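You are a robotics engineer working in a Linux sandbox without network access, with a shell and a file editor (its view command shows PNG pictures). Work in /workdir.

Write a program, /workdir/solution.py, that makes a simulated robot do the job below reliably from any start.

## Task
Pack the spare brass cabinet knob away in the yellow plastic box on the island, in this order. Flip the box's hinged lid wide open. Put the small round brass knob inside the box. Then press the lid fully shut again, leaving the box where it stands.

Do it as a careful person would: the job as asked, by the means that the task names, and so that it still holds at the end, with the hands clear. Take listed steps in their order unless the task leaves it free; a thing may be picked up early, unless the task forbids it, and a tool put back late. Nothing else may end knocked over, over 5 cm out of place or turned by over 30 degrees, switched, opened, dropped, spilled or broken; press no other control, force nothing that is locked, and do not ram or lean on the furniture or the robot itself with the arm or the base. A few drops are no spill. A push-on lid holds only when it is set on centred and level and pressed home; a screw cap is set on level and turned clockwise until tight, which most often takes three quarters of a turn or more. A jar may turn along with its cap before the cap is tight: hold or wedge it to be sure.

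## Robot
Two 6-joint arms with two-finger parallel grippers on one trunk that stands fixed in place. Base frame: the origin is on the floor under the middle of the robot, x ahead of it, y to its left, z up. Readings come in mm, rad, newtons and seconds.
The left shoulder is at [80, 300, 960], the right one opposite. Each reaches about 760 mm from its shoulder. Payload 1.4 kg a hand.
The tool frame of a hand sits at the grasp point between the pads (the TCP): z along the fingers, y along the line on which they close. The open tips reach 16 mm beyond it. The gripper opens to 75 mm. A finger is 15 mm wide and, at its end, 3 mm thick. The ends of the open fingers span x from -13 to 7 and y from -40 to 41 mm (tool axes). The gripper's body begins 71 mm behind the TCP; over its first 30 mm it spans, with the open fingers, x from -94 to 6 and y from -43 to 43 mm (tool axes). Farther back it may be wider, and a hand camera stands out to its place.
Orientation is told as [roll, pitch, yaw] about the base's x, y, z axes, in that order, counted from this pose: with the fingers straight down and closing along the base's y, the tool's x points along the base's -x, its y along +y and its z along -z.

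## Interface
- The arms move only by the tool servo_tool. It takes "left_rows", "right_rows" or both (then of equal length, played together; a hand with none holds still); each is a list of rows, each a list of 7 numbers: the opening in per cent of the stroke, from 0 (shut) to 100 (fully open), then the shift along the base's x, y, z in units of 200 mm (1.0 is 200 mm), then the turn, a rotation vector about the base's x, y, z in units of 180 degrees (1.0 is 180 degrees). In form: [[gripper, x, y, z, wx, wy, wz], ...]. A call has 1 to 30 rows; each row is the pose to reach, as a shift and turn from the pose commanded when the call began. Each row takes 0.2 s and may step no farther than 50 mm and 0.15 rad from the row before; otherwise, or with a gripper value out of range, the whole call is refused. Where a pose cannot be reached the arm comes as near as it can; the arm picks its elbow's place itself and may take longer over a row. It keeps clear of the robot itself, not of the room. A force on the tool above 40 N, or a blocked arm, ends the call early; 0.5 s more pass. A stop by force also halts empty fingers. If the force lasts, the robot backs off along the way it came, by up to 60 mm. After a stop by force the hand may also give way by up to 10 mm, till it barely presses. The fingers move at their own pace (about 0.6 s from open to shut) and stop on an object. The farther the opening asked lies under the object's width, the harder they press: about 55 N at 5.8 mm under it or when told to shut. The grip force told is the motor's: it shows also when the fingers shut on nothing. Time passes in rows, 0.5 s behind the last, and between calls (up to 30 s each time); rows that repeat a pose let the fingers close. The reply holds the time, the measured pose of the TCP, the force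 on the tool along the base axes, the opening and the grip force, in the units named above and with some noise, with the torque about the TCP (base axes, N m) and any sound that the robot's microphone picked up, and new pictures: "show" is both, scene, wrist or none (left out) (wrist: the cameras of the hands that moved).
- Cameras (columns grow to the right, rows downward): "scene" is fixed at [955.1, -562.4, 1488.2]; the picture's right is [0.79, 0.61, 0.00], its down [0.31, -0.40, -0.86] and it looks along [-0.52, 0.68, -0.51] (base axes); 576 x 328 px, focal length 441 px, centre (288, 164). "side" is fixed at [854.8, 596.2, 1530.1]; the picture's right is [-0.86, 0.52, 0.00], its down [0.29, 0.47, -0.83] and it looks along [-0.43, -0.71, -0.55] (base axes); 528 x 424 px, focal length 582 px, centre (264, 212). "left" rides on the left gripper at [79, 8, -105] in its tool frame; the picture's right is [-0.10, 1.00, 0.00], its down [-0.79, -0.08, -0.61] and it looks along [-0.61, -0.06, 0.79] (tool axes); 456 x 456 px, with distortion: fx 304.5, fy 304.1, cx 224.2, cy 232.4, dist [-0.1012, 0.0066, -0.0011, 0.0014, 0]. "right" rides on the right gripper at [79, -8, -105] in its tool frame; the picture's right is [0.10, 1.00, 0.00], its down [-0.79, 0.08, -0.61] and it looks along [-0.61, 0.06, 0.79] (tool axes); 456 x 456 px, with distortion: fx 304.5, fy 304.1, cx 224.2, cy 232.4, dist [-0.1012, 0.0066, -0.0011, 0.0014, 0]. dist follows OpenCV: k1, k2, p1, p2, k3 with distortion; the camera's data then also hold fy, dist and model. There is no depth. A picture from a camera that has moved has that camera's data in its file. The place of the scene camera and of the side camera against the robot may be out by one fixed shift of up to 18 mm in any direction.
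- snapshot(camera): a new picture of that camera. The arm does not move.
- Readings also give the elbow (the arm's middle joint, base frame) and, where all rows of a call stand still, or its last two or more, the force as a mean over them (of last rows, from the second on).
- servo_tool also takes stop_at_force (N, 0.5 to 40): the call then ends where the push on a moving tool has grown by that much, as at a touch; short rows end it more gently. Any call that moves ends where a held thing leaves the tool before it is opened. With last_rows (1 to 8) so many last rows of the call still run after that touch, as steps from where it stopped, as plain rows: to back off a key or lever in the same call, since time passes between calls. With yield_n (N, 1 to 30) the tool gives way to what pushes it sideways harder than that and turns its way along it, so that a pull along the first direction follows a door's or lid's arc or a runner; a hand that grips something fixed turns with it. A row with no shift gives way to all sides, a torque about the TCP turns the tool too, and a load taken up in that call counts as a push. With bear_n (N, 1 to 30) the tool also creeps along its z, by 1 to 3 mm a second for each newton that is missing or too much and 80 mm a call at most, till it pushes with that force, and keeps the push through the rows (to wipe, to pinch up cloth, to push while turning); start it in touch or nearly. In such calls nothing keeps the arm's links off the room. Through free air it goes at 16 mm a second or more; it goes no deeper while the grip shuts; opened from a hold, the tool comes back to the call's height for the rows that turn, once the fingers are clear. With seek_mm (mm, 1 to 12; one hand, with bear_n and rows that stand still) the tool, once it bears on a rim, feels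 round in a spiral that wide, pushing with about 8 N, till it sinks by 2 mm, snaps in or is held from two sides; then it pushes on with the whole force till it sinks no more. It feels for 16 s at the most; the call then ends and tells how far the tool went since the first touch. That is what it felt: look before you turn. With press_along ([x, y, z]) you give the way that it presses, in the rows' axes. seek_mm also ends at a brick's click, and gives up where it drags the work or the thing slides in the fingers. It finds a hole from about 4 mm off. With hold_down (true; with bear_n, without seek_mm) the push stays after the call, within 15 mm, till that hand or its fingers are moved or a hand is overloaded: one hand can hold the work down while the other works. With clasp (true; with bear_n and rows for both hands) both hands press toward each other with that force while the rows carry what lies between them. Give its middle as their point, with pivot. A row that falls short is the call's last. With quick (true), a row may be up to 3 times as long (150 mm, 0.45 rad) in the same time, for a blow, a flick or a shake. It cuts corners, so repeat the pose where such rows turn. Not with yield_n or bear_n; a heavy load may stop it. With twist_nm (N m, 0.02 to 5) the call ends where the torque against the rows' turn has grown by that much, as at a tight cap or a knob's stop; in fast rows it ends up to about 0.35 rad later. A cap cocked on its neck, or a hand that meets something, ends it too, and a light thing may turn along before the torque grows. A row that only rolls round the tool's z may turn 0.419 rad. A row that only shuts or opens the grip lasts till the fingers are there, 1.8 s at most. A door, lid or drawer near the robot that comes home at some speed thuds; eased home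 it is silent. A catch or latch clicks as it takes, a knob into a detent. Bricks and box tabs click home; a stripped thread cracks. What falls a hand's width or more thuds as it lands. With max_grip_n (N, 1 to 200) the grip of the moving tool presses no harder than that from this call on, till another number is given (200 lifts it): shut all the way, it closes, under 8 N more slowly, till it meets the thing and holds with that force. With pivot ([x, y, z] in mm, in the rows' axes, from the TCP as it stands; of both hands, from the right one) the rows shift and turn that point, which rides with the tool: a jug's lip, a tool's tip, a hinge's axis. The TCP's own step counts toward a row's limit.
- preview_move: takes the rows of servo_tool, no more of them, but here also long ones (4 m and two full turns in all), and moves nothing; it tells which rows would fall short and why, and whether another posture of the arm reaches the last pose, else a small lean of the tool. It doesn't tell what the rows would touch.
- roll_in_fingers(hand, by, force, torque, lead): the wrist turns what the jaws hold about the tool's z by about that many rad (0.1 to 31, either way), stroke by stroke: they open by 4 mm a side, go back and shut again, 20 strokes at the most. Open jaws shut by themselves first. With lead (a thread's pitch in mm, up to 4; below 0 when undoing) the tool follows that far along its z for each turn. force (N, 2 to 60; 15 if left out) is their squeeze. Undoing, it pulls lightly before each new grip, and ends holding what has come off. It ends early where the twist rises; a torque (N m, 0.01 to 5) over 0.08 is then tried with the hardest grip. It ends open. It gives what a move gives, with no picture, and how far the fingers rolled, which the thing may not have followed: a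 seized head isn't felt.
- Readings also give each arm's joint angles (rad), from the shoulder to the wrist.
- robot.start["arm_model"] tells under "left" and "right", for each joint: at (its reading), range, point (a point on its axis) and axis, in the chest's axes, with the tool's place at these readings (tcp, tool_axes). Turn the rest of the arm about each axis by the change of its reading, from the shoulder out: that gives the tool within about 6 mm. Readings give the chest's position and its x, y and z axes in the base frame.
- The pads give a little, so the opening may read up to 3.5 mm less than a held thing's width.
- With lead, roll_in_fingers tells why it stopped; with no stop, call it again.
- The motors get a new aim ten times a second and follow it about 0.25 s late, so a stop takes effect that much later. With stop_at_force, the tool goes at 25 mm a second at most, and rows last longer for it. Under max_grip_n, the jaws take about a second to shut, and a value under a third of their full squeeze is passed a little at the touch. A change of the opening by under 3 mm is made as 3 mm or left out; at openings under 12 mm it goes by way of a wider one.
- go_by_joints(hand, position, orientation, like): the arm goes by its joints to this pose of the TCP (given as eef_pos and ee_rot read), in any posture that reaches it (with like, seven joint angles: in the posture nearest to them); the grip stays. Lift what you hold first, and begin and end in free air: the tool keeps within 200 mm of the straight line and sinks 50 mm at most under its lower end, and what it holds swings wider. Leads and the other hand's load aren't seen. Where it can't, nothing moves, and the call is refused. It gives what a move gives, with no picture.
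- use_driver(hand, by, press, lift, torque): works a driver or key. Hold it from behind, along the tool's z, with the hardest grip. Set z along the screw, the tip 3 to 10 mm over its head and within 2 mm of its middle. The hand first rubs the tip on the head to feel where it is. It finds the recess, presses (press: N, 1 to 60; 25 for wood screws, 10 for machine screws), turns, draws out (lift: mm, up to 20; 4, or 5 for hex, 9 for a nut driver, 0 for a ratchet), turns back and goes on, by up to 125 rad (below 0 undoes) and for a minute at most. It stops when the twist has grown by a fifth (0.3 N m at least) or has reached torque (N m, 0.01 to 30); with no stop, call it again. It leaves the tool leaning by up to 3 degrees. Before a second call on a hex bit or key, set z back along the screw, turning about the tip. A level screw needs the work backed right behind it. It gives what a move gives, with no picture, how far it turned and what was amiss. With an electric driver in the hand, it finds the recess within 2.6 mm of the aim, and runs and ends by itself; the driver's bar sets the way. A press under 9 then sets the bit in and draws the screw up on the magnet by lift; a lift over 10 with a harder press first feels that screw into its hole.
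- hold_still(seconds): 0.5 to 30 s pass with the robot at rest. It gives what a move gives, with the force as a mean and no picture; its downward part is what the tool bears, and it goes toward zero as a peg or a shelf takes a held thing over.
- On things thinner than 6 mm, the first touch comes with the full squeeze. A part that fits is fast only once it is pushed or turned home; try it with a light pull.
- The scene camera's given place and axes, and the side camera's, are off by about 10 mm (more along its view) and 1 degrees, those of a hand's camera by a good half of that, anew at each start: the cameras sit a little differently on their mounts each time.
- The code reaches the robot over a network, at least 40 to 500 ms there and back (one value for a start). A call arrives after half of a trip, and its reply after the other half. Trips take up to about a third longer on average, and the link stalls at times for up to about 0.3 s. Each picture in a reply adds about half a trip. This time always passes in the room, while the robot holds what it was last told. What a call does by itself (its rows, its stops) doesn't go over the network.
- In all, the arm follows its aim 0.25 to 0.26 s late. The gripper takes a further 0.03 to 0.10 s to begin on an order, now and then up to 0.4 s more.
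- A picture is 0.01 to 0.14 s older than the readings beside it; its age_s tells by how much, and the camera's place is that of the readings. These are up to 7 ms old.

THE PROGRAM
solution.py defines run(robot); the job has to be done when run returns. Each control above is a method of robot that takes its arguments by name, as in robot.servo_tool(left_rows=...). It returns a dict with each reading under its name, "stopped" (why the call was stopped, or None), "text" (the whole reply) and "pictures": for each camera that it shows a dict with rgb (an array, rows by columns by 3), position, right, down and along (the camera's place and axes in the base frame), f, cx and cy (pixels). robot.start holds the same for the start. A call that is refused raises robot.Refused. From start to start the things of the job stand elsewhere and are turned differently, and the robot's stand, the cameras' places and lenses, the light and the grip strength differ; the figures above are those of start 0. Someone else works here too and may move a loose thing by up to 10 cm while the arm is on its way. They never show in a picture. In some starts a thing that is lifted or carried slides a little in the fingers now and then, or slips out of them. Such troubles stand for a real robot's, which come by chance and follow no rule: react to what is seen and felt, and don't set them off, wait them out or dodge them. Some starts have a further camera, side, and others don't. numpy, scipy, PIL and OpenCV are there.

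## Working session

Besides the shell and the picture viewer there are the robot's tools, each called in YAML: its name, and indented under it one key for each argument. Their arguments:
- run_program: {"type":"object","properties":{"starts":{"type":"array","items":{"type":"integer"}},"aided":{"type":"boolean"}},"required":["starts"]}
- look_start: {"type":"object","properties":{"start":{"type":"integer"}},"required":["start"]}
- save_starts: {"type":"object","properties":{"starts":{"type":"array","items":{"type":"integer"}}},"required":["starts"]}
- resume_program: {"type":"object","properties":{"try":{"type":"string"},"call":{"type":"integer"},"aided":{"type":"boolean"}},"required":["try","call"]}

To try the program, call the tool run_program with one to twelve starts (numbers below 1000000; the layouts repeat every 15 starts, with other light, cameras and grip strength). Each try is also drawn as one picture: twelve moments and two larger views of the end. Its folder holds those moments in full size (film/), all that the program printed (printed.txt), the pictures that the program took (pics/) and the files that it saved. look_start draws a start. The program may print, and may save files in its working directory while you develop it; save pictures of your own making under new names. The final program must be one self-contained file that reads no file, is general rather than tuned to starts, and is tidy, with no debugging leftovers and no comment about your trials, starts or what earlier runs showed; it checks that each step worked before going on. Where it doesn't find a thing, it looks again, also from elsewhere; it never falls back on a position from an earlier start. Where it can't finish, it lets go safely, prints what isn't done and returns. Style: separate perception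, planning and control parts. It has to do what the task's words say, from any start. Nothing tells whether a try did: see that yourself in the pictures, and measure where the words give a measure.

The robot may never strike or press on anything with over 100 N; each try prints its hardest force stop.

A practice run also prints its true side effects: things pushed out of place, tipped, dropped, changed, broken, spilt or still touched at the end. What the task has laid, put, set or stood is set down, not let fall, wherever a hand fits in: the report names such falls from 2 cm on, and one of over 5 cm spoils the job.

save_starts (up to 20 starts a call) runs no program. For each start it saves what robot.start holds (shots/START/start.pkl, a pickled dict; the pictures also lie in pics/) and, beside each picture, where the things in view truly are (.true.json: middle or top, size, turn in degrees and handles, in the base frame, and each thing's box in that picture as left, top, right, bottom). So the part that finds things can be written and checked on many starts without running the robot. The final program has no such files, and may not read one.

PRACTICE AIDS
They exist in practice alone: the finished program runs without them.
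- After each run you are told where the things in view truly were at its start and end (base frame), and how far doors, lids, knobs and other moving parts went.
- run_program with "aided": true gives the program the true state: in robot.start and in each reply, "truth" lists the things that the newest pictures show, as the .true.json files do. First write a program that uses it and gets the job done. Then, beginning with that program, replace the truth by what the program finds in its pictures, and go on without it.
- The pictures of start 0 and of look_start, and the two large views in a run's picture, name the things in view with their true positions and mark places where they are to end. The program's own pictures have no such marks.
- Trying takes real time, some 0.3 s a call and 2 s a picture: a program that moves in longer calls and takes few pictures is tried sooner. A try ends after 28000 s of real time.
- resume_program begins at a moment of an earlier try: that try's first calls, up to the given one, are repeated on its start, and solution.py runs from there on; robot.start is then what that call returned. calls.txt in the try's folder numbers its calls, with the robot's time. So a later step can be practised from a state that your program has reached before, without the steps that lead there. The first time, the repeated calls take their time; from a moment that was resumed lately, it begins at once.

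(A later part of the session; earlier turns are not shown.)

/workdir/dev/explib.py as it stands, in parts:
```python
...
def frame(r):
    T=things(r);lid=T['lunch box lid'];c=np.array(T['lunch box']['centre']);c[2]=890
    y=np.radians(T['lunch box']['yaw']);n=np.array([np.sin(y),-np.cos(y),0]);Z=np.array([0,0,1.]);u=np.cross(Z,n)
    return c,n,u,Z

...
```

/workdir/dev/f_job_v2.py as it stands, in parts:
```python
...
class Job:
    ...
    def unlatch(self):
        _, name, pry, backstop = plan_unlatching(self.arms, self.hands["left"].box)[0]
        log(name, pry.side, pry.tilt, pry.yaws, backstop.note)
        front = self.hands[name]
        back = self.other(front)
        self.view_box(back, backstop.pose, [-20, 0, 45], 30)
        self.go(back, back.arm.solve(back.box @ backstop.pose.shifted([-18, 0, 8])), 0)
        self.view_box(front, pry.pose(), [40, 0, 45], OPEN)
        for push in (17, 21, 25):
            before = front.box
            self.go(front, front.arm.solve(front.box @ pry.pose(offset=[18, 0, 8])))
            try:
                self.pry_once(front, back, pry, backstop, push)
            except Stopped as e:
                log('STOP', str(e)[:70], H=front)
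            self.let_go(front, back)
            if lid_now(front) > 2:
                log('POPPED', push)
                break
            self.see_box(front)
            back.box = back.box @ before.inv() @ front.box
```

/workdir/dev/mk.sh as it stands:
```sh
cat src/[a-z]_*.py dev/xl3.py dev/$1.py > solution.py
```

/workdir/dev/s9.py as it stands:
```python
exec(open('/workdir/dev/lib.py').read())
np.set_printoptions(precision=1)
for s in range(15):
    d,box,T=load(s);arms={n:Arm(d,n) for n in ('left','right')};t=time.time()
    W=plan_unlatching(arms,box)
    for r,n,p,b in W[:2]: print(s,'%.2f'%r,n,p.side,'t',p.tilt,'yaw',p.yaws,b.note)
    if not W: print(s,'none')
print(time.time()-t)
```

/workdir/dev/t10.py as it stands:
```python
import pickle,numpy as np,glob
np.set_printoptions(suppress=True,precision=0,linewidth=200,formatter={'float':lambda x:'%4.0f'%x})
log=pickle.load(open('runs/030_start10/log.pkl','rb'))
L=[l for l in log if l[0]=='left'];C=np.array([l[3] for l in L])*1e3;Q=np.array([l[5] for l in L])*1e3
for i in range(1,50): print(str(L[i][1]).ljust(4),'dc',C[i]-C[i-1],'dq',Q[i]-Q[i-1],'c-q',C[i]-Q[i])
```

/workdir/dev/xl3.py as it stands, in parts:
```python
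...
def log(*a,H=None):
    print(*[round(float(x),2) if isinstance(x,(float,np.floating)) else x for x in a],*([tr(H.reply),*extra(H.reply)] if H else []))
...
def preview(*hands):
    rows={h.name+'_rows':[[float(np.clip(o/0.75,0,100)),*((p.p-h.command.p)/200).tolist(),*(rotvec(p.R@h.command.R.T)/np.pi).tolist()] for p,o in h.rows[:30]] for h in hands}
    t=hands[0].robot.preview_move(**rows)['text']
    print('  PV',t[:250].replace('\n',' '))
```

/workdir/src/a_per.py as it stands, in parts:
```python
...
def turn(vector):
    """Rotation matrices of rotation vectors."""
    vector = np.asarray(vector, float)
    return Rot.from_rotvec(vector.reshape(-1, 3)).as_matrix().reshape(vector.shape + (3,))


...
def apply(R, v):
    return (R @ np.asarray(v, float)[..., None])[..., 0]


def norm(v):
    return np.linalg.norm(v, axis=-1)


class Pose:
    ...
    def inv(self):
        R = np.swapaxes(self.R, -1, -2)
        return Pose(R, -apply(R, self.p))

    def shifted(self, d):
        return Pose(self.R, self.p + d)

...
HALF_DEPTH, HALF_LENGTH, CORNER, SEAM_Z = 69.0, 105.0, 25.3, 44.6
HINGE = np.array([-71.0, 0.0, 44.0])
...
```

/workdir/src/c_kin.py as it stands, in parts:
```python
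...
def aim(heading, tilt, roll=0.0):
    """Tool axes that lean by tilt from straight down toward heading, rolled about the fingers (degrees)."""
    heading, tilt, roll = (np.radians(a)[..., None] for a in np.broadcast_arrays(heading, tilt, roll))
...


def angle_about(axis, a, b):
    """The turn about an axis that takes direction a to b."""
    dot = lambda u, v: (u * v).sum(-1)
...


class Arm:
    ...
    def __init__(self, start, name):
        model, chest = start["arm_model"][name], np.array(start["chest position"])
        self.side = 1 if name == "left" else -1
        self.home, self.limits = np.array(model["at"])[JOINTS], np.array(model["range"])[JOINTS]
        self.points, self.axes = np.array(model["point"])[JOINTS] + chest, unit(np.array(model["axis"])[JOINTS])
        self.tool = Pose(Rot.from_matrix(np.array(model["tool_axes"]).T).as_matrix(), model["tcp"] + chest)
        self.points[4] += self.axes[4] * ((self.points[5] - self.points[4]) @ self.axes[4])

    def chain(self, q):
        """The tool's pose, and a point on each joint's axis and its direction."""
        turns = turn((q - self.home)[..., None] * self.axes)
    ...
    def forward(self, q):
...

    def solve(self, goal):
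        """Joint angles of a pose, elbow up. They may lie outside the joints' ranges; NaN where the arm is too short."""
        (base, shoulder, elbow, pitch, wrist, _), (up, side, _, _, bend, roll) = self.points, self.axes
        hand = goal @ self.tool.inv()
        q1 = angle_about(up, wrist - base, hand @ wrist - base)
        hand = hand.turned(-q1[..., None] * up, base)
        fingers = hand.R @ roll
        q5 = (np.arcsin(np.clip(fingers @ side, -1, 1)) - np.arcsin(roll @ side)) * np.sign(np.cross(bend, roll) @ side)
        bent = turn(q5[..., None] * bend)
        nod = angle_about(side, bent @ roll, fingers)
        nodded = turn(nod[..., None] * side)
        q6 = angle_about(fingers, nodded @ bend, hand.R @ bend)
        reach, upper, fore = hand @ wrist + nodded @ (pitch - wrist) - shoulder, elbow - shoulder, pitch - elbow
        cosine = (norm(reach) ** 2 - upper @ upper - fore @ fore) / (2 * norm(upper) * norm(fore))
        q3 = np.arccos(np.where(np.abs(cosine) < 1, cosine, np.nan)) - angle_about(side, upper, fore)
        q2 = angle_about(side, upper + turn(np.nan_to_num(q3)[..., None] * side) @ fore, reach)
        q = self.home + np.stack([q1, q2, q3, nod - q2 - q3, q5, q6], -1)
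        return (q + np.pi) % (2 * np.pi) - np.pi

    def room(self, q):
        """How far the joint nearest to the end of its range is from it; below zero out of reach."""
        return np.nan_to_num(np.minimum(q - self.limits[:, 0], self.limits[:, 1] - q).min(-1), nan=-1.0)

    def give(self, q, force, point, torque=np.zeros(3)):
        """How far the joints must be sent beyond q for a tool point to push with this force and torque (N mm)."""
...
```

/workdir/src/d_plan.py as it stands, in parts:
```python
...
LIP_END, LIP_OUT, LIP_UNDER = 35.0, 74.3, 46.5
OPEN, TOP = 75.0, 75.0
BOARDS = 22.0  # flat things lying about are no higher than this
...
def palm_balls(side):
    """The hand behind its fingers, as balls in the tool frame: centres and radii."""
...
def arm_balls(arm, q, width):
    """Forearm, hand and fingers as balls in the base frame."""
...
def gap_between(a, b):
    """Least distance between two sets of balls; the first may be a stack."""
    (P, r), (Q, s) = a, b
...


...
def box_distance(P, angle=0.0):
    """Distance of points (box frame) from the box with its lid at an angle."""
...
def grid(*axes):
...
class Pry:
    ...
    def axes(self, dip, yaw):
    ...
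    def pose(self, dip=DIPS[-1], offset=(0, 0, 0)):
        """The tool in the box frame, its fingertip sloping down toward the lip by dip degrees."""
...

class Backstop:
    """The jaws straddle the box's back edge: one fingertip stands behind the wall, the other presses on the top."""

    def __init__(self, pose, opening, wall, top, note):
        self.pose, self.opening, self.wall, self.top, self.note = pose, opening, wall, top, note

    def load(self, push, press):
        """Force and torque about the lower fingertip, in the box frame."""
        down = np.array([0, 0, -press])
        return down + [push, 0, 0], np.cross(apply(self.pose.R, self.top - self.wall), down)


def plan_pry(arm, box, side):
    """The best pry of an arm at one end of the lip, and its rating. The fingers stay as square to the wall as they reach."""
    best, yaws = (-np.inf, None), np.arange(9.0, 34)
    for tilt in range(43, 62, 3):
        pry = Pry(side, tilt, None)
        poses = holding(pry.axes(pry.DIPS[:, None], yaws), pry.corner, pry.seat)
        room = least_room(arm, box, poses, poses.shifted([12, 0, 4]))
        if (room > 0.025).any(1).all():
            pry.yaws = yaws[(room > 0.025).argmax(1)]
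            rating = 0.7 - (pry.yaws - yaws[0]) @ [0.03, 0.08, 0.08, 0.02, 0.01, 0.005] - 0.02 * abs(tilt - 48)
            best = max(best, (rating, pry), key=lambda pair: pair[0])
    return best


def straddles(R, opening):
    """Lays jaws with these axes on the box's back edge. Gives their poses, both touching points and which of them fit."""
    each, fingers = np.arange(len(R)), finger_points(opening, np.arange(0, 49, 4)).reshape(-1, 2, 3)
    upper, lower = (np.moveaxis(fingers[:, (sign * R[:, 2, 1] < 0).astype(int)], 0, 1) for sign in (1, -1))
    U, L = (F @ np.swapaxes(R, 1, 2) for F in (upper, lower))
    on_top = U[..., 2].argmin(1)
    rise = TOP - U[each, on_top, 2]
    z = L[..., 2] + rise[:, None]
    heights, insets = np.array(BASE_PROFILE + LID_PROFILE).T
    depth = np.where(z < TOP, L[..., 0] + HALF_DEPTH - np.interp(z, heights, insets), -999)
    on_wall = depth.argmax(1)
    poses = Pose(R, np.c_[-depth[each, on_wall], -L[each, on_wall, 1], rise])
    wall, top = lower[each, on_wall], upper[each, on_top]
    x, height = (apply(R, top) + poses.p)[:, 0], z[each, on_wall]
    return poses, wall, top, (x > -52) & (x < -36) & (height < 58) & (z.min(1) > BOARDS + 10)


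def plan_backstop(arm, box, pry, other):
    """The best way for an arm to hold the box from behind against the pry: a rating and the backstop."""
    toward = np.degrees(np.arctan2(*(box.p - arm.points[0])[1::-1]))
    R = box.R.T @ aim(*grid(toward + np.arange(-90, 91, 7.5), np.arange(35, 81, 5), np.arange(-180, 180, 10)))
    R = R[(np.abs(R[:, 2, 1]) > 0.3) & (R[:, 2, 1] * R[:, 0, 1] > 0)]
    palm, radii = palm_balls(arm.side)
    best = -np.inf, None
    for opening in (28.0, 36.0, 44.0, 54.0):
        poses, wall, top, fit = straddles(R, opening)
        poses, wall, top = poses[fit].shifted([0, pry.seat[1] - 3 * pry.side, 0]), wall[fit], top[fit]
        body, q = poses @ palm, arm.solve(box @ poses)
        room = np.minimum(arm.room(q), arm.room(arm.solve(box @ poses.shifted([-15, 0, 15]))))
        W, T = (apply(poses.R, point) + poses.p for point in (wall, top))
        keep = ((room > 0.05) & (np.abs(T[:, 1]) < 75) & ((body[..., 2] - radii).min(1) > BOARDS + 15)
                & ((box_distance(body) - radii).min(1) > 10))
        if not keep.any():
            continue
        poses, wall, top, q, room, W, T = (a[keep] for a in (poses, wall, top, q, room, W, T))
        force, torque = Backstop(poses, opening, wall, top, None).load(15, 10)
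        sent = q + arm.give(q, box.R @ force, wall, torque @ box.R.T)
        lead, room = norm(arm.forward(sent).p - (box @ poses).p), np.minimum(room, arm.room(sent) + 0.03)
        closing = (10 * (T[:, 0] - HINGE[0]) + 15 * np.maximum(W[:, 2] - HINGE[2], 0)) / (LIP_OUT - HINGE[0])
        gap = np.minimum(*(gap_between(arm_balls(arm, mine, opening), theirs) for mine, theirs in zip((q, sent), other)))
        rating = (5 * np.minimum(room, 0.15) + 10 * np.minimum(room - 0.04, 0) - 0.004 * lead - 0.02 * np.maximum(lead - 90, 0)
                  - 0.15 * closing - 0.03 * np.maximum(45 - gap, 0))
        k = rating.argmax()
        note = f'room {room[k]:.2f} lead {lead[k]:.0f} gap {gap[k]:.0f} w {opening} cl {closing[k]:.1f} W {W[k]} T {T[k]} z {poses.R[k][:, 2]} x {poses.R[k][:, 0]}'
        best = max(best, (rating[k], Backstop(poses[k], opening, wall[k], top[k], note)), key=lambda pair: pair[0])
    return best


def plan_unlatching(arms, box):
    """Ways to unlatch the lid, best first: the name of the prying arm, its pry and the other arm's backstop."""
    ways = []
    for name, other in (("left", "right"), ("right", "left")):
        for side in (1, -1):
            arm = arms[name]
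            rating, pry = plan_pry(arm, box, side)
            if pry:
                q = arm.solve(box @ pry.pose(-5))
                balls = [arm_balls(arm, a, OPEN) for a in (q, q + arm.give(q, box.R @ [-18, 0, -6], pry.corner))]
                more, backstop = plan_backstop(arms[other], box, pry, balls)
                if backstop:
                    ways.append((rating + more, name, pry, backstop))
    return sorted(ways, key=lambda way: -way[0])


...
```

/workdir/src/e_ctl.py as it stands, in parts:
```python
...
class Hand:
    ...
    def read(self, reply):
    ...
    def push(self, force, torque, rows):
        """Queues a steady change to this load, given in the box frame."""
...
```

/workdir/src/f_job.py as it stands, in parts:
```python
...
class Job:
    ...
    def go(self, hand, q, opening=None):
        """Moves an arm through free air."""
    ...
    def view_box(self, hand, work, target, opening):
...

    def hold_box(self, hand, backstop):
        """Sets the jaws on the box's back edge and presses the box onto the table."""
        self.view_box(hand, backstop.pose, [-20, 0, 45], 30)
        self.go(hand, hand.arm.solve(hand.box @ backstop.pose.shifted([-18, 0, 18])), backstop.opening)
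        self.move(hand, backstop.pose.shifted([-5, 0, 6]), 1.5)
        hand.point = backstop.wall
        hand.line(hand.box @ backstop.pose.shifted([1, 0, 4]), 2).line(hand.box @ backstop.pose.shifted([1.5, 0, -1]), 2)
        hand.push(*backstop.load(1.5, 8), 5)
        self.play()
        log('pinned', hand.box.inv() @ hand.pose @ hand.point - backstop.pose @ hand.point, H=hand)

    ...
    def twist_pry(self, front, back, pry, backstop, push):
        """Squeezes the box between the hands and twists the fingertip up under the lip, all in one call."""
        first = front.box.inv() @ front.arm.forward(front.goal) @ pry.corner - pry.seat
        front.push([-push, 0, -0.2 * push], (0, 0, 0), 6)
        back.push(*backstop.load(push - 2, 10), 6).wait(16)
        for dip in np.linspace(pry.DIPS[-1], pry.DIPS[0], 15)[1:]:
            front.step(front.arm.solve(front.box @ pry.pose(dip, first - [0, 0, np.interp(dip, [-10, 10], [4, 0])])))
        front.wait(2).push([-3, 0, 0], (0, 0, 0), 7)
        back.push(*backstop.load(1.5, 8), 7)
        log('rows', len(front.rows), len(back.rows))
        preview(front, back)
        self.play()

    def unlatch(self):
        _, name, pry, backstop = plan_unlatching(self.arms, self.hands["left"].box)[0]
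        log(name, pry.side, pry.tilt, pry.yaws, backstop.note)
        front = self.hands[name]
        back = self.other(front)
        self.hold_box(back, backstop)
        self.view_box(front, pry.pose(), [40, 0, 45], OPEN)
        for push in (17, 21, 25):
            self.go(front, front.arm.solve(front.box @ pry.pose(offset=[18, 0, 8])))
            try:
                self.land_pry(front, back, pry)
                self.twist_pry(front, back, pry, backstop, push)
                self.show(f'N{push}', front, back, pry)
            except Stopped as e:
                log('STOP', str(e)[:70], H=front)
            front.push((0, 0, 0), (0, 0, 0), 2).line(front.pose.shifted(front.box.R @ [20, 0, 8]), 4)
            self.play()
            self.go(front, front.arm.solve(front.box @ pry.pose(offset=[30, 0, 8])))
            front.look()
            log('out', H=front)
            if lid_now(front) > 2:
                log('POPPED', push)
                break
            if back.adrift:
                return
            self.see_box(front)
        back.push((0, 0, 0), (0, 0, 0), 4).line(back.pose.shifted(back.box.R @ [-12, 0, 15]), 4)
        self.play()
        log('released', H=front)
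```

```bash
cd /workdir && python3 - <<'EOF'
s=open('src/c_kin.py').read()
s=s.replace('''        self.points[4] += self.axes[4] * ((self.points[5] - self.points[4]) @ self.axes[4])
''','''        self.points[4] += self.axes[4] * ((self.points[5] - self.points[4]) @ self.axes[4])
        self.straight = self.home[2] - angle_about(self.axes[1], *np.diff(self.points[1:4], axis=0))
        self.limits[2, 0] = self.straight + 0.25
''')
s=s.replace('''They may lie outside the joints' ranges; NaN where the arm is too short."""''','''They lie outside the joints' ranges where it is out of reach."""''')
s=s.replace("np.arccos(np.where(np.abs(cosine) < 1, cosine, np.nan))","np.arccos(np.clip(cosine, -1, 1))")
s=s.replace("turn(np.nan_to_num(q3)[..., None] * side)","turn(q3[..., None] * side)")
s=s.replace("return np.nan_to_num(np.minimum(q - self.limits[:, 0], self.limits[:, 1] - q).min(-1), nan=-1.0)",'''return np.minimum(q - self.limits[:, 0], self.limits[:, 1] - q).min(-1)

    def spare(self, q):
        """How much farther the arm could stretch."""
        return norm(np.diff(self.points[1:4], axis=0)).sum() * (1 - np.cos((q[..., 2] - self.straight) / 2))''')
open('src/c_kin.py','w').write(s)

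s=open('src/d_plan.py').read()
a=s.index('class Backstop:');b=s.index('def plan_pry')
s=s[:a]+'''class Backstop:
    """The jaws straddle the box's back edge: one fingertip stands behind the wall, the other presses on the top."""

    def __init__(self, pose, opening, wall, top, skew, note=""):
        self.pose, self.opening, self.wall, self.top, self.skew, self.note = pose, opening, wall, top, skew, note

    def load(self, push, press):
        """Force and torque about the lower fingertip, in the box frame."""
        down = np.array([0, 0, -press])
        return down + [push, push * self.skew, 0], np.cross(apply(self.pose.R, self.top - self.wall), down)


'''+s[b:]
a=s.index('def plan_backstop');b=s.index('def plan_unlatching')
s=s[:a]+'''def plan_backstop(arm, box, pry, other):
    """The best way for an arm to hold the box from behind against the pry: a rating and the backstop."""
    toward = np.degrees(np.arctan2(*(box.p - arm.points[0])[1::-1]))
    R = box.R.T @ aim(*grid(toward + np.arange(-90, 91, 6), np.arange(35, 81, 5), np.arange(-180, 180, 10)))
    R = R[(np.abs(R[:, 2, 1]) > 0.3) & (R[:, 2, 1] * R[:, 0, 1] > 0) & (R[:, 0, 2] > -0.2)]
    palm, radii = palm_balls(arm.side)
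    best = -np.inf, None
    for opening in (28.0, 36.0, 44.0, 54.0):
        laid = straddles(R, opening)
        for skew in (0, -0.08, 0.08, -0.16, 0.16):
            poses, wall, top = laid
            poses = poses.shifted([0, pry.seat[1] - 3 * pry.side - 2 * HALF_DEPTH * skew, 0])
            body, q = poses @ palm, arm.solve(box @ poses)
            room = np.minimum(arm.room(q), arm.room(arm.solve(box @ poses.shifted(Backstop.AWAY))))
            W, T = (apply(poses.R, point) + poses.p for point in (wall, top))
            keep = ((room > 0.05) & (np.abs(T[:, 1]) < 75) & ((body[..., 2] - radii).min(1) > BOARDS + 15)
                    & ((box_distance(body) - radii).min(1) > 7))
            if not keep.any():
                continue
            poses, wall, top, q, room, W, T = (a[keep] for a in (poses, wall, top, q, room, W, T))
            force, torque = Backstop(poses, opening, wall, top, skew).load(15, 10)
            sent = q + arm.give(q, box.R @ force, wall, torque @ box.R.T)
            lead, room = norm(arm.forward(sent).p - (box @ poses).p), np.minimum(room, arm.room(sent) + 0.03)
            closing = (10 * (T[:, 0] - HINGE[0]) + 15 * np.maximum(W[:, 2] - HINGE[2], 0)) / (LIP_OUT - HINGE[0])
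            gap = np.minimum(*(gap_between(arm_balls(arm, mine, opening), theirs) for mine, theirs in zip((q, sent), other)))
            rating = (5 * np.minimum(room, 0.15) + 10 * np.minimum(room - 0.04, 0) - 0.004 * lead - 0.15 * closing - 4 * abs(skew)
                      - 0.015 * np.maximum(40 - gap, 0) - 0.02 * np.maximum(35 - arm.spare(q), 0))
            k = rating.argmax()
            note = f'room {room[k]:.2f} spare {arm.spare(q[k]):.0f} lead {lead[k]:.0f} gap {gap[k]:.0f} w {opening} skew {skew} cl {closing[k]:.1f} W {W[k]} T {T[k]} z {poses.R[k][:, 2]}'
            best = max(best, (rating[k], Backstop(poses[k], opening, wall[k], top[k], skew, note)), key=lambda pair: pair[0])
            if rating[k] > 0.1:
                break
    return best


'''+s[b:]
s=s.replace('''presses on the top."""
''','''presses on the top."""
    AWAY = np.array([-12.0, 0, 16])
''')
s=s.replace('''Gives their poses, both touching points and which of them fit."""''','''Gives the poses of those that fit, and both touching points."""''')
s=s.replace('''    return poses, wall, top, (x > -52) & (x < -36) & (height < 58) & (z.min(1) > BOARDS + 10)
''','''    fit = (x > -52) & (x < -36) & (height < 58) & (z.min(1) > BOARDS + 10)
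    return poses[fit], wall[fit], top[fit]
''')
s=s.replace('''                q = arm.solve(box @ pry.pose(-5))
                balls = [arm_balls(arm, a, OPEN) for a in (q, q + arm.give(q, box.R @ [-18, 0, -6], pry.corner))]
                more, backstop = plan_backstop(arms[other], box, pry, balls)
''','''                more, backstop = plan_backstop(arms[other], box, pry, arm)
''')
s=s.replace('''def plan_backstop(arm, box, pry, other):
    """The best way for an arm to hold the box from behind against the pry: a rating and the backstop."""
''','''def plan_backstop(arm, box, pry, prying_arm):
    """The best way for an arm to hold the box from behind against the pry: a rating and the backstop."""
    q = prying_arm.solve(box @ pry.pose(-5))
    other = [arm_balls(prying_arm, a, OPEN) for a in (q, q + prying_arm.give(q, box.R @ [-18, 0, -4], pry.corner))]
''')
open('src/d_plan.py','w').write(s)

s=open('src/f_job.py').read()
s=s.replace('''    def hold_box(self, hand, backstop):
        """Sets the jaws on the box's back edge and presses the box onto the table."""
        self.view_box(hand, backstop.pose, [-20, 0, 45], 30)
        self.go(hand, hand.arm.solve(hand.box @ backstop.pose.shifted([-18, 0, 18])), backstop.opening)
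''','''    def hold_box(self, hand, backstop):
        """Sets the jaws on the box's back edge and presses the box onto the table."""
        self.go(hand, hand.arm.solve(hand.box @ backstop.pose.shifted(backstop.AWAY)), backstop.opening)
''')
s=s.replace('''        self.hold_box(back, backstop)
''','''        self.view_box(back, backstop.pose, [-20, 0, 45], 30)
        backstop = plan_backstop(back.arm, back.box, pry, front.arm)[1]
        log('re', backstop.note, (front.box.inv() @ back.box).p)
        self.hold_box(back, backstop)
''')
s=s.replace("front.push([-push, 0, -0.2 * push], (0, 0, 0), 6)","front.push(push * np.array([-1, -backstop.skew, -0.2]), (0, 0, 0), 6)")
s=s.replace("        log('rows', len(front.rows), len(back.rows))\n","")
open('src/f_job.py','w').write(s)
s=open('dev/xl3.py').read()
s=s.replace("    print('  PV',t[:250].replace('\\n',' '))","    if not t.startswith('every row'): print('  PV',t[:250].replace('\\n',' '))")
s+='''import pickle
REC=[]
_play=play
def play(*hands,**o):
    pre=[(h,h.q.copy(),[h.arm.solve(p) for p,_ in h.rows],h.arm.solve(h.command),h.goal.copy(),h.load.copy()) for h in hands if h.rows]
    try: _play(*hands,**o)
    finally:
        for h,q,rows,c,g,l in pre: REC.append((h.name,q,c,np.array(rows),h.q.copy(),g,l))
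        pickle.dump(REC,open('rec.pkl','wb'))
'''
open('dev/xl3.py','w').write(s)
EOF
python3 dev/s9.py | cut -c1-200 | sed 's/t 4. yaw .9. 9. 9. 9. 9. 9.. //'; sh dev/mk.sh e31
```

```text
0 0.71 left 1 room 0.40 spare 36 lead 127 gap 49 w 36.0 skew 0 cl 1.4 W [-69.   41.5  44.3] T [-51.4  34.7  75. ] z [ 0.4 -0.8 -0.4]
1 0.41 right 1 room 0.35 spare 40 lead 105 gap 20 w 36.0 skew 0 cl 2.0 W [-68.5  41.5  49.5] T [-50.   58.8  75. ] z [ 0.   0.8 -0.6]
2 1.00 left 1 t 49 yaw [ 9.  9.  9.  9.  9. 11.] room 0.53 spare 131 lead 56 gap 41 w 44.0 skew 0 cl 1.3 W [-68.6  41.5  40.3] T [-51.8  66.4  75. ] z [ 0.9 -0.1 -0.3]
3 0.76 left 1 t 49 yaw [ 9.  9.  9. 13. 19. 26.] room 0.72 spare 124 lead 47 gap 41 w 44.0 skew 0 cl 1.4 W [-68.2  41.5  37.8] T [-50.4  61.6  75. ] z [ 0.9 -0.  -0.4]
4 1.13 left 1 room 0.52 spare 224 lead 26 gap 49 w 44.0 skew 0 cl 1.3 W [-68.7  41.5  41.6] T [-51.9  68.   75. ] z [ 0.9 -0.  -0.4]
5 0.91 right -1 room 0.46 spare 45 lead 81 gap 43 w 44.0 skew 0 cl 1.3 W [-68.1 -41.5  36.9] T [-51.9 -26.6  75. ] z [ 0.6  0.6 -0.5]
6 0.94 left 1 room 0.44 spare 39 lead 67 gap 42 w 44.0 skew 0 cl 1.5 W [-67.9  41.5  35.1] T [-49.8  36.9  75. ] z [ 0.9 -0.2 -0.4]
7 0.55 left 1 room 0.48 spare 44 lead 162 gap 63 w 36.0 skew 0 cl 1.6 W [-69.   41.5  45.7] T [-50.7  31.3  75. ] z [ 0.  -0.9 -0.3]
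8 0.88 right -1 t 49 yaw [ 9.  9.  9. 12. 19. 26.] room 0.78 spare 223 lead 26 gap 43 w 36.0 skew 0 cl 1.4 W [-69.  -41.5  43.8] T [-51.  -41.2  75. ] z [ 0.9  0.  -0.5]
9 0.87 right -1 room 0.38 spare 41 lead 88 gap 53 w 36.0 skew 0 cl 1.4 W [-69.  -41.5  44.3] T [-51.8 -33.7  75. ] z [ 0.4  0.8 -0.4]
9 0.48 right 1 room 0.37 spare 38 lead 142 gap 34 w 36.0 skew 0 cl 2.0 W [-68.5  41.5  49.5] T [-50.3  59.1  75. ] z [ 0.   0.8 -0.6]
10 0.43 right 1 room 0.30 spare 35 lead 126 gap 26 w 36.0 skew 0 cl 1.9 W [-68.5  41.5  49.5] T [-51.7  60.5  75. ] z [-0.1  0.8 -0.6]
11 0.57 left 1 t 58 yaw [ 9.  9.  9. 14. 20. 27.] room 0.78 spare 155 lead 44 gap 42 w 54.0 skew 0 cl 1.3 W [-69.   41.5  44.2] T [-51.7  -1.3  75. ] z [ 0.7 -0.2 -0.6]
12 0.73 right -1 t 49 yaw [ 9.  9.  9. 13. 20. 27.] room 0.90 spare 156 lead 54 gap 40 w 36.0 skew 0 cl 1.3 W [-69.  -41.5  43.8] T [-51.9 -36.   75. ] z [ 0.8  0.3 -0.5]
13 0.44 left 1 room 0.19 spare 25 lead 139 gap 64 w 36.0 skew 0 cl 1.6 W [-69.   41.5  45.7] T [-50.5  31.7  75. ] z [ 0.  -0.9 -0.3]
14 0.98 right -1 room 0.20 spare 53 lead 60 gap 47 w 44.0 skew 0 cl 1.4 W [-67.9 -41.5  35.7] T [-50.4 -32.2  75. ] z [ 0.6  0.7 -0.4]
14 0.73 right 1 room 0.36 spare 64 lead 80 gap 33 w 36.0 skew 0 cl 1.8 W [-69.   41.5  45.7] T [-48.1  40.5  75. ] z [ 0.5  0.8 -0.3]
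0.33811402320861816
```

run_program:
  starts: [1,10,7,5,11,14]
  aided: true

```text
start 1: the program ran to its end; ended at 49 s after 26 calls; force stops 0; side effects: none; picture: runs/046_start1/film.png
truly, at the start (base frame, mm): lunch box lid middle [487.0, 127.0, 957.0], turned to -0.0 degrees (shut 0.0, open 105.0); brass cabinet knob middle [563.0, -275.0, 903.0], turned 121.0 degrees; lunch box middle [489.0, 128.0, 911.0], turned -68.0 degrees; shelf edge with loose banding middle [710.0, 350.0, 899.0], turned 90.0 degrees; undrilled drawer front middle [740.0, -320.0, 899.0], turned 88.0 degrees
truly, at the end (base frame, mm): lunch box lid middle [487.0, 127.0, 960.0], turned to 2.5 degrees (shut 0.0, open 105.0); brass cabinet knob middle [563.0, -275.0, 903.0], turned 121.0 degrees; lunch box middle [489.0, 127.0, 912.0], turned -69.0 degrees; patched filler panel middle [740.0, 30.0, 899.0], turned 92.0 degrees; shelf edge with loose banding middle [710.0, 350.0, 899.0], turned 90.0 degrees; cabinet bar pull middle [880.0, 50.0, 896.0], turned 90.0 degrees; cabinet bar pull middle [925.0, 50.0, 896.0], turned 93.0 degrees; drawer bottom on its frame middle [900.0, 370.0, 901.0], turned 90.0 degrees; cabinet bar pull middle [970.0, 50.0, 896.0], turned 96.0 degrees
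truly, parts that move: lunch box lid turns from 0 (shut) to 105 (open) degrees: -0 at the start, -0 to 2.7 on the way, 2.5 at the end
right 1 49 [9. 9. 9. 9. 9. 9.] room 0.35 spare 40 lead 105 gap 20 w 36.0 skew 0 cl 2.0 W [-68.5  41.5  49.5] T [-50.   58.8  75. ] z [ 0.   0.8 -0.6]
re room 0.38 spare 42 lead 107 gap 19 w 36.0 skew 0 cl 2.0 W [-68.5  41.5  49.6] T [-50.  59.  75.] z [ 0.   0.8 -0.6] [-0.3 -0.4 -4.8]
pinned [-0.1 -0.6 -1.1]  |box 0,0,1 0d lid -0.0
  set [ 2.1 -0.   0.3]
  miss [ 0.3  0.5 -2.1] [-0.3 -0.4  0.2]  |box 0,0,1 -1d lid -0.0
N17 [67.2 44.7 42. ] [-68.4  41.5  49.3] 22 52  |box 0,0,1 -1d lid 2.7
out  |box 0,0,1 -1d lid 2.4
POPPED 17
released  |box 0,-1,1 -1d lid 2.5

start 10: the program ran to its end; ended at 50 s after 25 calls; force stops 0; side effects: none; picture: runs/046_start10/film.png
truly, at the start (base frame, mm): lunch box lid middle [518.0, 81.0, 957.0], turned to -0.0 degrees (shut 0.0, open 105.0); brass cabinet knob middle [486.0, -77.0, 903.0], turned -112.0 degrees; lunch box middle [520.0, 82.0, 911.0], turned -65.0 degrees; shelf edge with loose banding middle [710.0, 350.0, 899.0], turned 90.0 degrees; undrilled drawer front middle [740.0, -320.0, 899.0], turned 88.0 degrees
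truly, at the end (base frame, mm): lunch box lid middle [518.0, 81.0, 960.0], turned to 2.6 degrees (shut 0.0, open 105.0); brass cabinet knob middle [486.0, -77.0, 903.0], turned -112.0 degrees; lunch box middle [519.0, 82.0, 912.0], turned -66.0 degrees; patched filler panel middle [740.0, 30.0, 899.0], turned 92.0 degrees; cabinet bar pull middle [880.0, 50.0, 896.0], turned 90.0 degrees; shelf edge with loose banding middle [710.0, 350.0, 899.0], turned 90.0 degrees; cabinet bar pull middle [925.0, 50.0, 896.0], turned 93.0 degrees; cabinet bar pull middle [970.0, 50.0, 896.0], turned 96.0 degrees; drawer bottom on its frame middle [900.0, 370.0, 901.0], turned 90.0 degrees; undrilled drawer front middle [740.0, -320.0, 899.0], turned 88.0 degrees
truly, parts that move: lunch box lid turns from 0 (shut) to 105 (open) degrees: -0 at the start, -0 to 2.9 on the way, 2.6 at the end
right 1 49 [9. 9. 9. 9. 9. 9.] room 0.30 spare 35 lead 126 gap 26 w 36.0 skew 0 cl 1.9 W [-68.5  41.5  49.5] T [-51.7  60.5  75. ] z [-0.1  0.8 -0.6]
re room 0.28 spare 33 lead 126 gap 26 w 36.0 skew 0 cl 1.9 W [-68.5  41.5  49.5] T [-51.1  60.   75. ] z [-0.   0.8 -0.6] [ 1.5  3.9 -1.2]
pinned [ 0.6 -1.  -0.4]  |box -1,0,1 0d lid -0.0
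  set [2.1 0.1 0.3]
  miss [ 0.2  0.5 -0.9] [-0.  -0.8  0.5]  |box -1,0,1 0d lid -0.0
N17 [66.1 44.4 41.9] [-65.4  40.5  49.7] 22 62  |box -1,0,1 -1d lid 2.9
out  |box -1,0,1 0d lid 2.4
POPPED 17
released  |box -1,0,1 -1d lid 2.6

start 7: the program ran to its end; ended at 55 s after 32 calls; force stops 0; side effects: none; picture: runs/046_start7/film.png
truly, at the start (base frame, mm): lunch box lid middle [620.0, 90.0, 957.0], turned to -0.0 degrees (shut 0.0, open 105.0); brass cabinet knob middle [512.0, -326.0, 903.0], turned -98.0 degrees; lunch box middle [622.0, 88.0, 911.0], turned -129.0 degrees; shelf edge with loose banding middle [810.0, 250.0, 899.0], turned 90.0 degrees
truly, at the end (base frame, mm): lunch box lid middle [620.0, 90.0, 960.0], turned to 2.5 degrees (shut 0.0, open 105.0); brass cabinet knob middle [512.0, -326.0, 903.0], turned -98.0 degrees; lunch box middle [621.0, 89.0, 912.0], turned -129.0 degrees; patched filler panel middle [840.0, -70.0, 899.0], turned 92.0 degrees; shelf edge with loose banding middle [810.0, 250.0, 899.0], turned 90.0 degrees; cabinet bar pull middle [980.0, -50.0, 896.0], turned 90.0 degrees; cabinet bar pull middle [1025.0, -50.0, 896.0], turned 93.0 degrees; cabinet bar pull middle [1070.0, -50.0, 896.0], turned 96.0 degrees; drawer bottom on its frame middle [1000.0, 270.0, 901.0], turned 90.0 degrees
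truly, parts that move: lunch box lid turns from 0 (shut) to 105 (open) degrees: -0 at the start, -0 to 2.6 on the way, 2.5 at the end
left 1 49 [9. 9. 9. 9. 9. 9.] room 0.48 spare 44 lead 162 gap 63 w 36.0 skew 0 cl 1.6 W [-69.   41.5  45.7] T [-50.7  31.3  75. ] z [ 0.  -0.9 -0.3]
re room 0.37 spare 34 lead 165 gap 63 w 44.0 skew 0 cl 1.6 W [-68.8  41.5  42.3] T [-48.5  17.1  75. ] z [ 0.  -0.9 -0.4] [ 2.  -2.   8.1]
pinned [  2.2   1.1 -11.6]  |box 0,1,1 0d lid -0.0
  set [ 3.8 -0.6  0.7]
  miss [ 0.6  2.  -1.7] [ 0.3 -0.9  0.1]  |box 0,1,1 0d lid -0.0
  set [ 2.7  1.1 -0.6]
  miss [ 1.1  0.5 -2. ] [ 0.6 -1.1 -0. ]  |box 0,1,1 0d lid -0.0
N17 [67.4 44.5 43.4] [-66.9  42.3  31.6] 22 91  |box 0,1,1 0d lid 2.6
out  |box 0,1,1 0d lid 2.2
POPPED 17
released  |box -1,1,1 0d lid 2.5

start 5: the program ran to its end; ended at 57 s after 28 calls; force stops 0; side effects: none; picture: runs/046_start5/film.png
truly, at the start (base frame, mm): lunch box lid middle [535.0, 6.0, 957.0], turned to -0.0 degrees (shut 0.0, open 105.0); brass cabinet knob middle [534.0, -195.0, 903.0], turned -131.0 degrees; lunch box middle [536.0, 8.0, 911.0], turned -32.0 degrees
truly, at the end (base frame, mm): lunch box lid middle [529.0, 1.0, 960.0], turned to 2.6 degrees (shut 0.0, open 105.0); brass cabinet knob middle [534.0, -195.0, 903.0], turned -131.0 degrees; lunch box middle [530.0, 3.0, 912.0], turned -31.0 degrees; patched filler panel middle [790.0, 30.0, 899.0], turned 92.0 degrees; shelf edge with loose banding middle [760.0, 350.0, 899.0], turned 90.0 degrees; cabinet bar pull middle [930.0, 50.0, 896.0], turned 90.0 degrees; undrilled drawer front middle [790.0, -320.0, 899.0], turned 88.0 degrees
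truly, parts that move: lunch box lid turns from 0 (shut) to 105 (open) degrees: -0 at the start, -0 to 6.4 on the way, 2.6 at the end
right -1 49 [9. 9. 9. 9. 9. 9.] room 0.46 spare 45 lead 81 gap 43 w 44.0 skew 0 cl 1.3 W [-68.1 -41.5  36.9] T [-51.9 -26.6  75. ] z [ 0.6  0.6 -0.5]
re room 0.35 spare 42 lead 76 gap 48 w 36.0 skew 0 cl 1.5 W [-69.  -41.5  45.1] T [-50.2 -48.4  75. ] z [ 0.8  0.6 -0.3] [2.4 2.3 3.3]
pinned [ 0.8  0.2 -8. ]  |box -1,-1,1 0d lid -0.0
  set [ 2.2  2.7 -0.6]
  miss [-0.   2.  -1.3] [-0.9 -0.2  0.1]  |box -1,-1,1 0d lid -0.0
N17 [63.7 45.6 40.6] [-62.7 -45.8  39.6] 20 45  |box -5,-3,1 1d lid 6.4
out  |box -5,-4,1 1d lid 2.5
POPPED 17
released  |box -6,-5,1 1d lid 2.6

start 11: the program ran to its end; ended at 123 s after 77 calls; force stops 0; side effects: none; picture: runs/046_start11/film.png
truly, at the start (base frame, mm): lunch box lid middle [517.0, -65.0, 957.0], turned to -0.0 degrees (shut 0.0, open 105.0); brass cabinet knob middle [567.0, -279.0, 903.0], turned -124.0 degrees; lunch box middle [516.0, -68.0, 911.0], turned 165.0 degrees; shelf edge with loose banding middle [710.0, 350.0, 899.0], turned 90.0 degrees; undrilled drawer front middle [740.0, -320.0, 899.0], turned 88.0 degrees
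truly, at the end (base frame, mm): lunch box lid middle [515.0, -64.0, 960.0], turned to 2.6 degrees (shut 0.0, open 105.0); brass cabinet knob middle [567.0, -279.0, 903.0], turned -124.0 degrees; lunch box middle [515.0, -65.0, 912.0], turned 166.0 degrees; patched filler panel middle [740.0, 30.0, 899.0], turned 92.0 degrees; undrilled drawer front middle [740.0, -320.0, 899.0], turned 88.0 degrees; shelf edge with loose banding middle [710.0, 350.0, 899.0], turned 90.0 degrees; cabinet bar pull middle [880.0, 50.0, 896.0], turned 90.0 degrees; cabinet bar pull middle [925.0, 50.0, 896.0], turned 93.0 degrees
truly, parts that move: lunch box lid turns from 0 (shut) to 105 (open) degrees: -0 at the start, -0 to 2.6 on the way, 2.6 at the end
left 1 58 [ 9.  9.  9. 14. 20. 27.] room 0.78 spare 155 lead 44 gap 42 w 54.0 skew 0 cl 1.3 W [-69.   41.5  44.2] T [-51.7  -1.3  75. ] z [ 0.7 -0.2 -0.6]
re room 0.78 spare 155 lead 43 gap 40 w 54.0 skew 0 cl 1.4 W [-69.   41.5  43.8] T [-50.7  -0.6  75. ] z [ 0.7 -0.2 -0.6] [1.6 0.2 0. ]
pinned [ 1.7 -0.4 -4. ]  |box 0,0,1 0d lid -0.0
  set [ 1.5 -0.   2.8]
  miss [ 0.2  0.2 -1.1] [-0.1 -0.3 -0. ]  |box 0,0,1 0d lid -0.0
N17 [64.8 49.8 31.3] [-67.1  40.8  39. ] 21 53  |box -1,2,1 2d lid -0.0
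out  |box -1,2,1 2d lid -0.0
  set [ 3.3 -3.2  0.9]
  miss [ 0.6  2.  -6.1] [ 1.1 -0.3  0.1]  |box -1,2,1 2d lid -0.0
  set [ 1.7 -0.5  5.1]
  miss [-0.2  0.3  2.1] [ 0.3 -0.3 -0. ]  |box -1,2,1 2d lid 0.0
N21 [65.8 46.  41. ] [-66.7  41.6  39. ] 16 53  |box -1,2,1 2d lid -0.0
out  |box -1,2,1 1d lid -0.0
  set [ 2.4 -1.7 -1.1]
  miss [-0.6  1.4  2.9] [-0.3 -0.3  0.2]  |box -1,2,1 1d lid -0.0
  set [ 4.  -0.7 -2.4]
  miss [-0.3 -0.2  1.5] [ 0.2 -0.2  0.2]  |box -1,2,1 1d lid -0.0
N25 [66.2 46.2 45.1] [-66.7  41.   39.4] 13 53  |box -1,2,1 2d lid 2.6
out  |box -1,2,1 2d lid 2.5
POPPED 25
released  |box -1,3,1 1d lid 2.6

start 14: the program ran to its end; ended at 52 s after 26 calls; force stops 0; side effects: none; picture: runs/046_start14/film.png
truly, at the start (base frame, mm): lunch box lid middle [498.0, 218.0, 957.0], turned to -0.0 degrees (shut 0.0, open 105.0); brass cabinet knob middle [486.0, -21.0, 903.0], turned -25.0 degrees; lunch box middle [499.0, 220.0, 911.0], turned -31.0 degrees
truly, at the end (base frame, mm): lunch box lid middle [499.0, 216.0, 960.0], turned to 2.6 degrees (shut 0.0, open 105.0); brass cabinet knob middle [486.0, -21.0, 903.0], turned -25.0 degrees; lunch box middle [500.0, 218.0, 912.0], turned -27.0 degrees; shelf edge with loose banding middle [760.0, 400.0, 899.0], turned 90.0 degrees; patched filler panel middle [790.0, 80.0, 899.0], turned 92.0 degrees
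truly, parts that move: lunch box lid turns from 0 (shut) to 105 (open) degrees: -0 at the start, -0 to 4.8 on the way, 2.6 at the end
right -1 49 [9. 9. 9. 9. 9. 9.] room 0.20 spare 53 lead 60 gap 47 w 44.0 skew 0 cl 1.4 W [-67.9 -41.5  35.7] T [-50.4 -32.2  75. ] z [ 0.6  0.7 -0.4]
re room 0.21 spare 56 lead 63 gap 54 w 36.0 skew 0 cl 1.4 W [-69.  -41.5  44.5] T [-51.4 -34.2  75. ] z [ 0.5  0.7 -0.5] [-7.4 -7.9 -7.2]
pinned [ 2.9 -0.6 -7.8]  |box 0,0,1 0d lid -0.0
  fit r 0.68 152 [  4.8   6.8 -16.1] [-0.6 -3.6 -1.5] 0.0
  set [2.3 0.8 0.6]
  fit r 0.69 94 [-0.3  0.6  1.2] [ 0.3  0.1 -0.4] 0.0
  miss [ 0.2  0.9 -0.9] [-0.4 -0.4  0.2]  |box 0,0,1 0d lid -0.0
N17 [62.9 40.6 42.1] [-59.  -47.2  37.9] 22 38  |box 1,-2,1 4d lid 4.8
out  |box 1,-2,1 4d lid 2.5
POPPED 17
released  |box 1,-2,1 4d lid 2.6
```

```bash
cd /workdir && cat > dev/s13.py <<'EOF'
import pickle,glob,numpy as np,sys
np.set_printoptions(suppress=True,precision=1,linewidth=200)
R=[]
for f in sorted(glob.glob('runs/046_*/rec.pkl')): R+=[(f[9:16],)+r for r in pickle.load(open(f,'rb'))]
# free-air calls: resting error (command - q) against direction of the last motion
for j in range(6):
    out=[]
    for tag,name,q0,c0,rows,q1,g,l in R:
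        if np.abs(l).max()>0: continue
        out.append((1e3*(c0[j]-q0[j]),1e3*(rows[-1,j]-c0[j]),1e3*(q1[j]-q0[j]),1e3*(rows[-1,j]-q1[j]),len(rows)))
    o=np.array(out);small=o[np.abs(o[:,1])<40];mv=np.abs(small[:,2])>0.8
    print('J',j,'n',len(small),'moved: rest err*dir pct',np.percentile(small[mv,3]*np.sign(small[mv,2]),[5,25,50,75,95]),'stuck |err| pct',np.percentile(np.abs(small[~mv,3]),[50,75,95,100]),'n',mv.sum(),
      'big',np.percentile(o[np.abs(o[:,1])>40,3]*np.sign(o[np.abs(o[:,1])>40,2]),[5,25,50,75,95]))
for tag,name,q0,c0,rows,q1,g,l in R:
    if tag=='start11' and name=='left' and np.abs(l).max()==0 and len(rows)<8: print(len(rows),'miss',1e3*(g-q1),'lead',1e3*(rows[-1]-g))
EOF
python3 dev/s13.py | head -50
```

```text
J 0 n 102 moved: rest err*dir pct [-0.1  1.8  2.9  4.4  7. ] stuck |err| pct [2.7 3.3 3.7 3.8] n 93 big [0.4 2.8 4.4 5.2 7. ]
J 1 n 76 moved: rest err*dir pct [ 1.3  9.  13.  16.9 26.6] stuck |err| pct [13.8 15.7 19.8 22. ] n 66 big [-0.8  7.5 10.6 15.7 19.4]
J 2 n 66 moved: rest err*dir pct [-12.1   1.7   7.   11.5  21.8] stuck |err| pct [12.7 12.7 12.7 12.7] n 65 big [-8.3  4.1 11.1 14.2 21.6]
J 3 n 68 moved: rest err*dir pct [-12.7  -1.1   3.2   7.3  14. ] stuck |err| pct [ 9.4 14.4 17.8 18.5] n 62 big [-8.2  2.   6.3 12.1 19. ]
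J 4 n 99 moved: rest err*dir pct [ 1.2  4.1  6.8  8.6 10.4] stuck |err| pct [ 9.7 11.1 11.6 11.7] n 92 big [-7.2  4.5  7.   9.5 12. ]
J 5 n 99 moved: rest err*dir pct [-2.6  1.2  3.1  5.5  8.3] stuck |err| pct [4.6 6.2 8.1 9.9] n 88 big [-0.8  2.8  5.   7.1  9.7]
5 miss [-2.1  7.7  1.4 -0.5 -5.8 -1.8] lead [  4.9 -11.  -11.    8.    8.    3.9]
4 miss [-1.8 10.5 -8.2 11.8 -2.1 -2.6] lead [ 5.1 10.4 -9.9 -8.6 -0.3  4.2]
3 miss [ -0.4  -4.  -18.4   9.3   2.5   1.6] lead [  5.1 -11.5  11.9  -8.5   8.    4.2]
3 miss [-2.4 15.  -7.4  9.3 -3.5 -8.4] lead [  4.7 -15.5  -8.9   6.6  10.6   5.8]
3 miss [  2.6  -2.   28.6 -28.7  -1.5   3.6] lead [ -4.4   9.4 -16.3  16.   -7.2  -3.4]
3 miss [ -2.4   1.  -18.4  13.3   0.5  -1.4] lead [  4.6 -10.4  12.2 -12.7  -8.6   3.8]
2 miss [ -0.4 -15.3  14.1 -11.3   0.5   3. ] lead [  5.1 -11.4  11.8  -8.5   8.    4.1]
3 miss [ -2.4 -10.3  12.1  -7.3  -3.5   2. ] lead [  4.7 -26.7  25.9 -19.8   8.5   7.2]
3 miss [  2.6  10.7 -15.9  14.7   0.5  -9. ] lead [ -4.4 -37.   37.9 -27.1  -7.2   9.2]
3 miss [-0.4  0.7  9.1 -7.3  3.5  2. ] lead [ 4.6  9.5 -9.1  6.7 -6.7 -3.4]
7 miss [ 2.9 -1.3 -0.4  1.5  4.6  0.4] lead [ -4.9  10.9 -10.8   7.8  -8.   -3.9]
4 miss [ 2.1 -7.6 -3.7 -5.4  0.8  4.6] lead [  5.1 -11.4  11.7  -8.4   8.    4.1]
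3 miss [ -3.2 -10.6   5.8  -6.6   0.1   1.6] lead [  5.1 -11.3  11.6  -8.4   8.    4.1]
3 miss [  2.8   5.4 -15.2  13.4  -3.9  -5.4] lead [ -4.4 -22.   17.4 -15.    8.2   5.8]
3 miss [-3.2 -1.6 14.8 -6.6  3.1  1.6] lead [ 4.6  9.5 -9.2  6.8 -7.2 -3.4]
3 miss [ 2.8 -1.6  0.8 -1.6 -4.9 -1.4] lead [ -4.4 -10.2  10.5  -7.6   7.2   3.7]
2 miss [-3.  -5.8 21.7 -1.5 -5.2 -2.9] lead [  5.1  10.6 -10.3  -8.4  -0.4   4.2]
3 miss [ 2.  -5.8  7.7  1.5 -3.2 -0.9] lead [ -4.4 -10.2  11.3  -9.9  -5.6  -3.5]
3 miss [ -3.    7.2 -26.3  -6.5   1.8   1.1] lead [  4.6 -16.   19.    6.8  -8.7  -4.3]
3 miss [ 2.  -5.8 15.7  0.5  0.8  2.1] lead [-4.4  9.5 -7.4 -7.6  7.2 -3.2]
3 miss [ -1.2   3.7 -11.5   4.4   0.8  -1.1] lead [ -4.9  10.6 -10.3   7.5  -3.2  -3.8]
3 miss [ 1.8  1.7  6.5 -4.6  0.8 -1.1] lead [ -6.1  14.3 -21.8  11.9  -2.5  -5. ]
3 miss [ -1.2  -3.3 -26.5  18.4   1.8   5.9] lead [ 4.6 15.9 10.6 -7.6 -1.7 -6.1]
3 miss [ -1.2  -2.3  23.5 -20.6  -1.2  -1.1] lead [  3.4 -10.3 -15.9  10.7   7.2   3.7]
7 miss [ 0.1 -5.1  8.4 -5.9  0.2  0.1] lead [ -4.9  -4.2 -10.8   7.8  -8.   -3.9]
2 miss [ -2.3 -20.8  19.3 -15.9  -2.7   1.5] lead [  5.1 -11.4  11.7  -8.4   8.    4.1]
3 miss [  0.4 -15.8  16.6 -14.   -0.5   5.5] lead [  5.1 -11.3  11.7  -8.4   8.    4.1]
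3 miss [-3.6  3.2 -6.4  9.  -5.5 -5.5] lead [  5.5 -27.1  28.2 -22.4   7.5   9.6]
3 miss [-0.8  2.3  5.2  5.2 -0.4 -0.7] lead [  5.1  10.6 -10.3  -8.4  -8.    4.2]
3 miss [ -0.8 -11.7  -1.8 -10.8   0.6  -4.7] lead [ 4.3 12.9 10.6  6.8 -8.3  3.4]
3 miss [ -0.8 -11.7  25.2 -10.8   2.6   0.3] lead [  3.5 -10.3  -9.2  -7.6  -7.7  -3.5]
3 miss [-0.8  0.3 -4.8 12.2 -2.4  0.3] lead [  2.7 -22.   16.  -18.4   7.2  -3.2]
3 miss [-0.9  6.   5.5 -6.8 -6.4 -0.8] lead [ -4.9  10.6 -10.3   7.6  -2.9  -3.8]
3 miss [  3.1  -1.  -15.5  10.2  -0.4  -2.8] lead [-5.8 16.7 10.6 -7.6 -9.3 -4.6]
3 miss [-1.9 -8.   3.5 -1.8  0.6  0.2] lead [ 4.6 15.7 -9.2  6.8 -9.7 -7.4]
3 miss [ 3.1 -1.  -5.5  6.2  0.6  6.2] lead [ -4.4 -10.3  10.6  -7.6  -9.1  -7.2]
```

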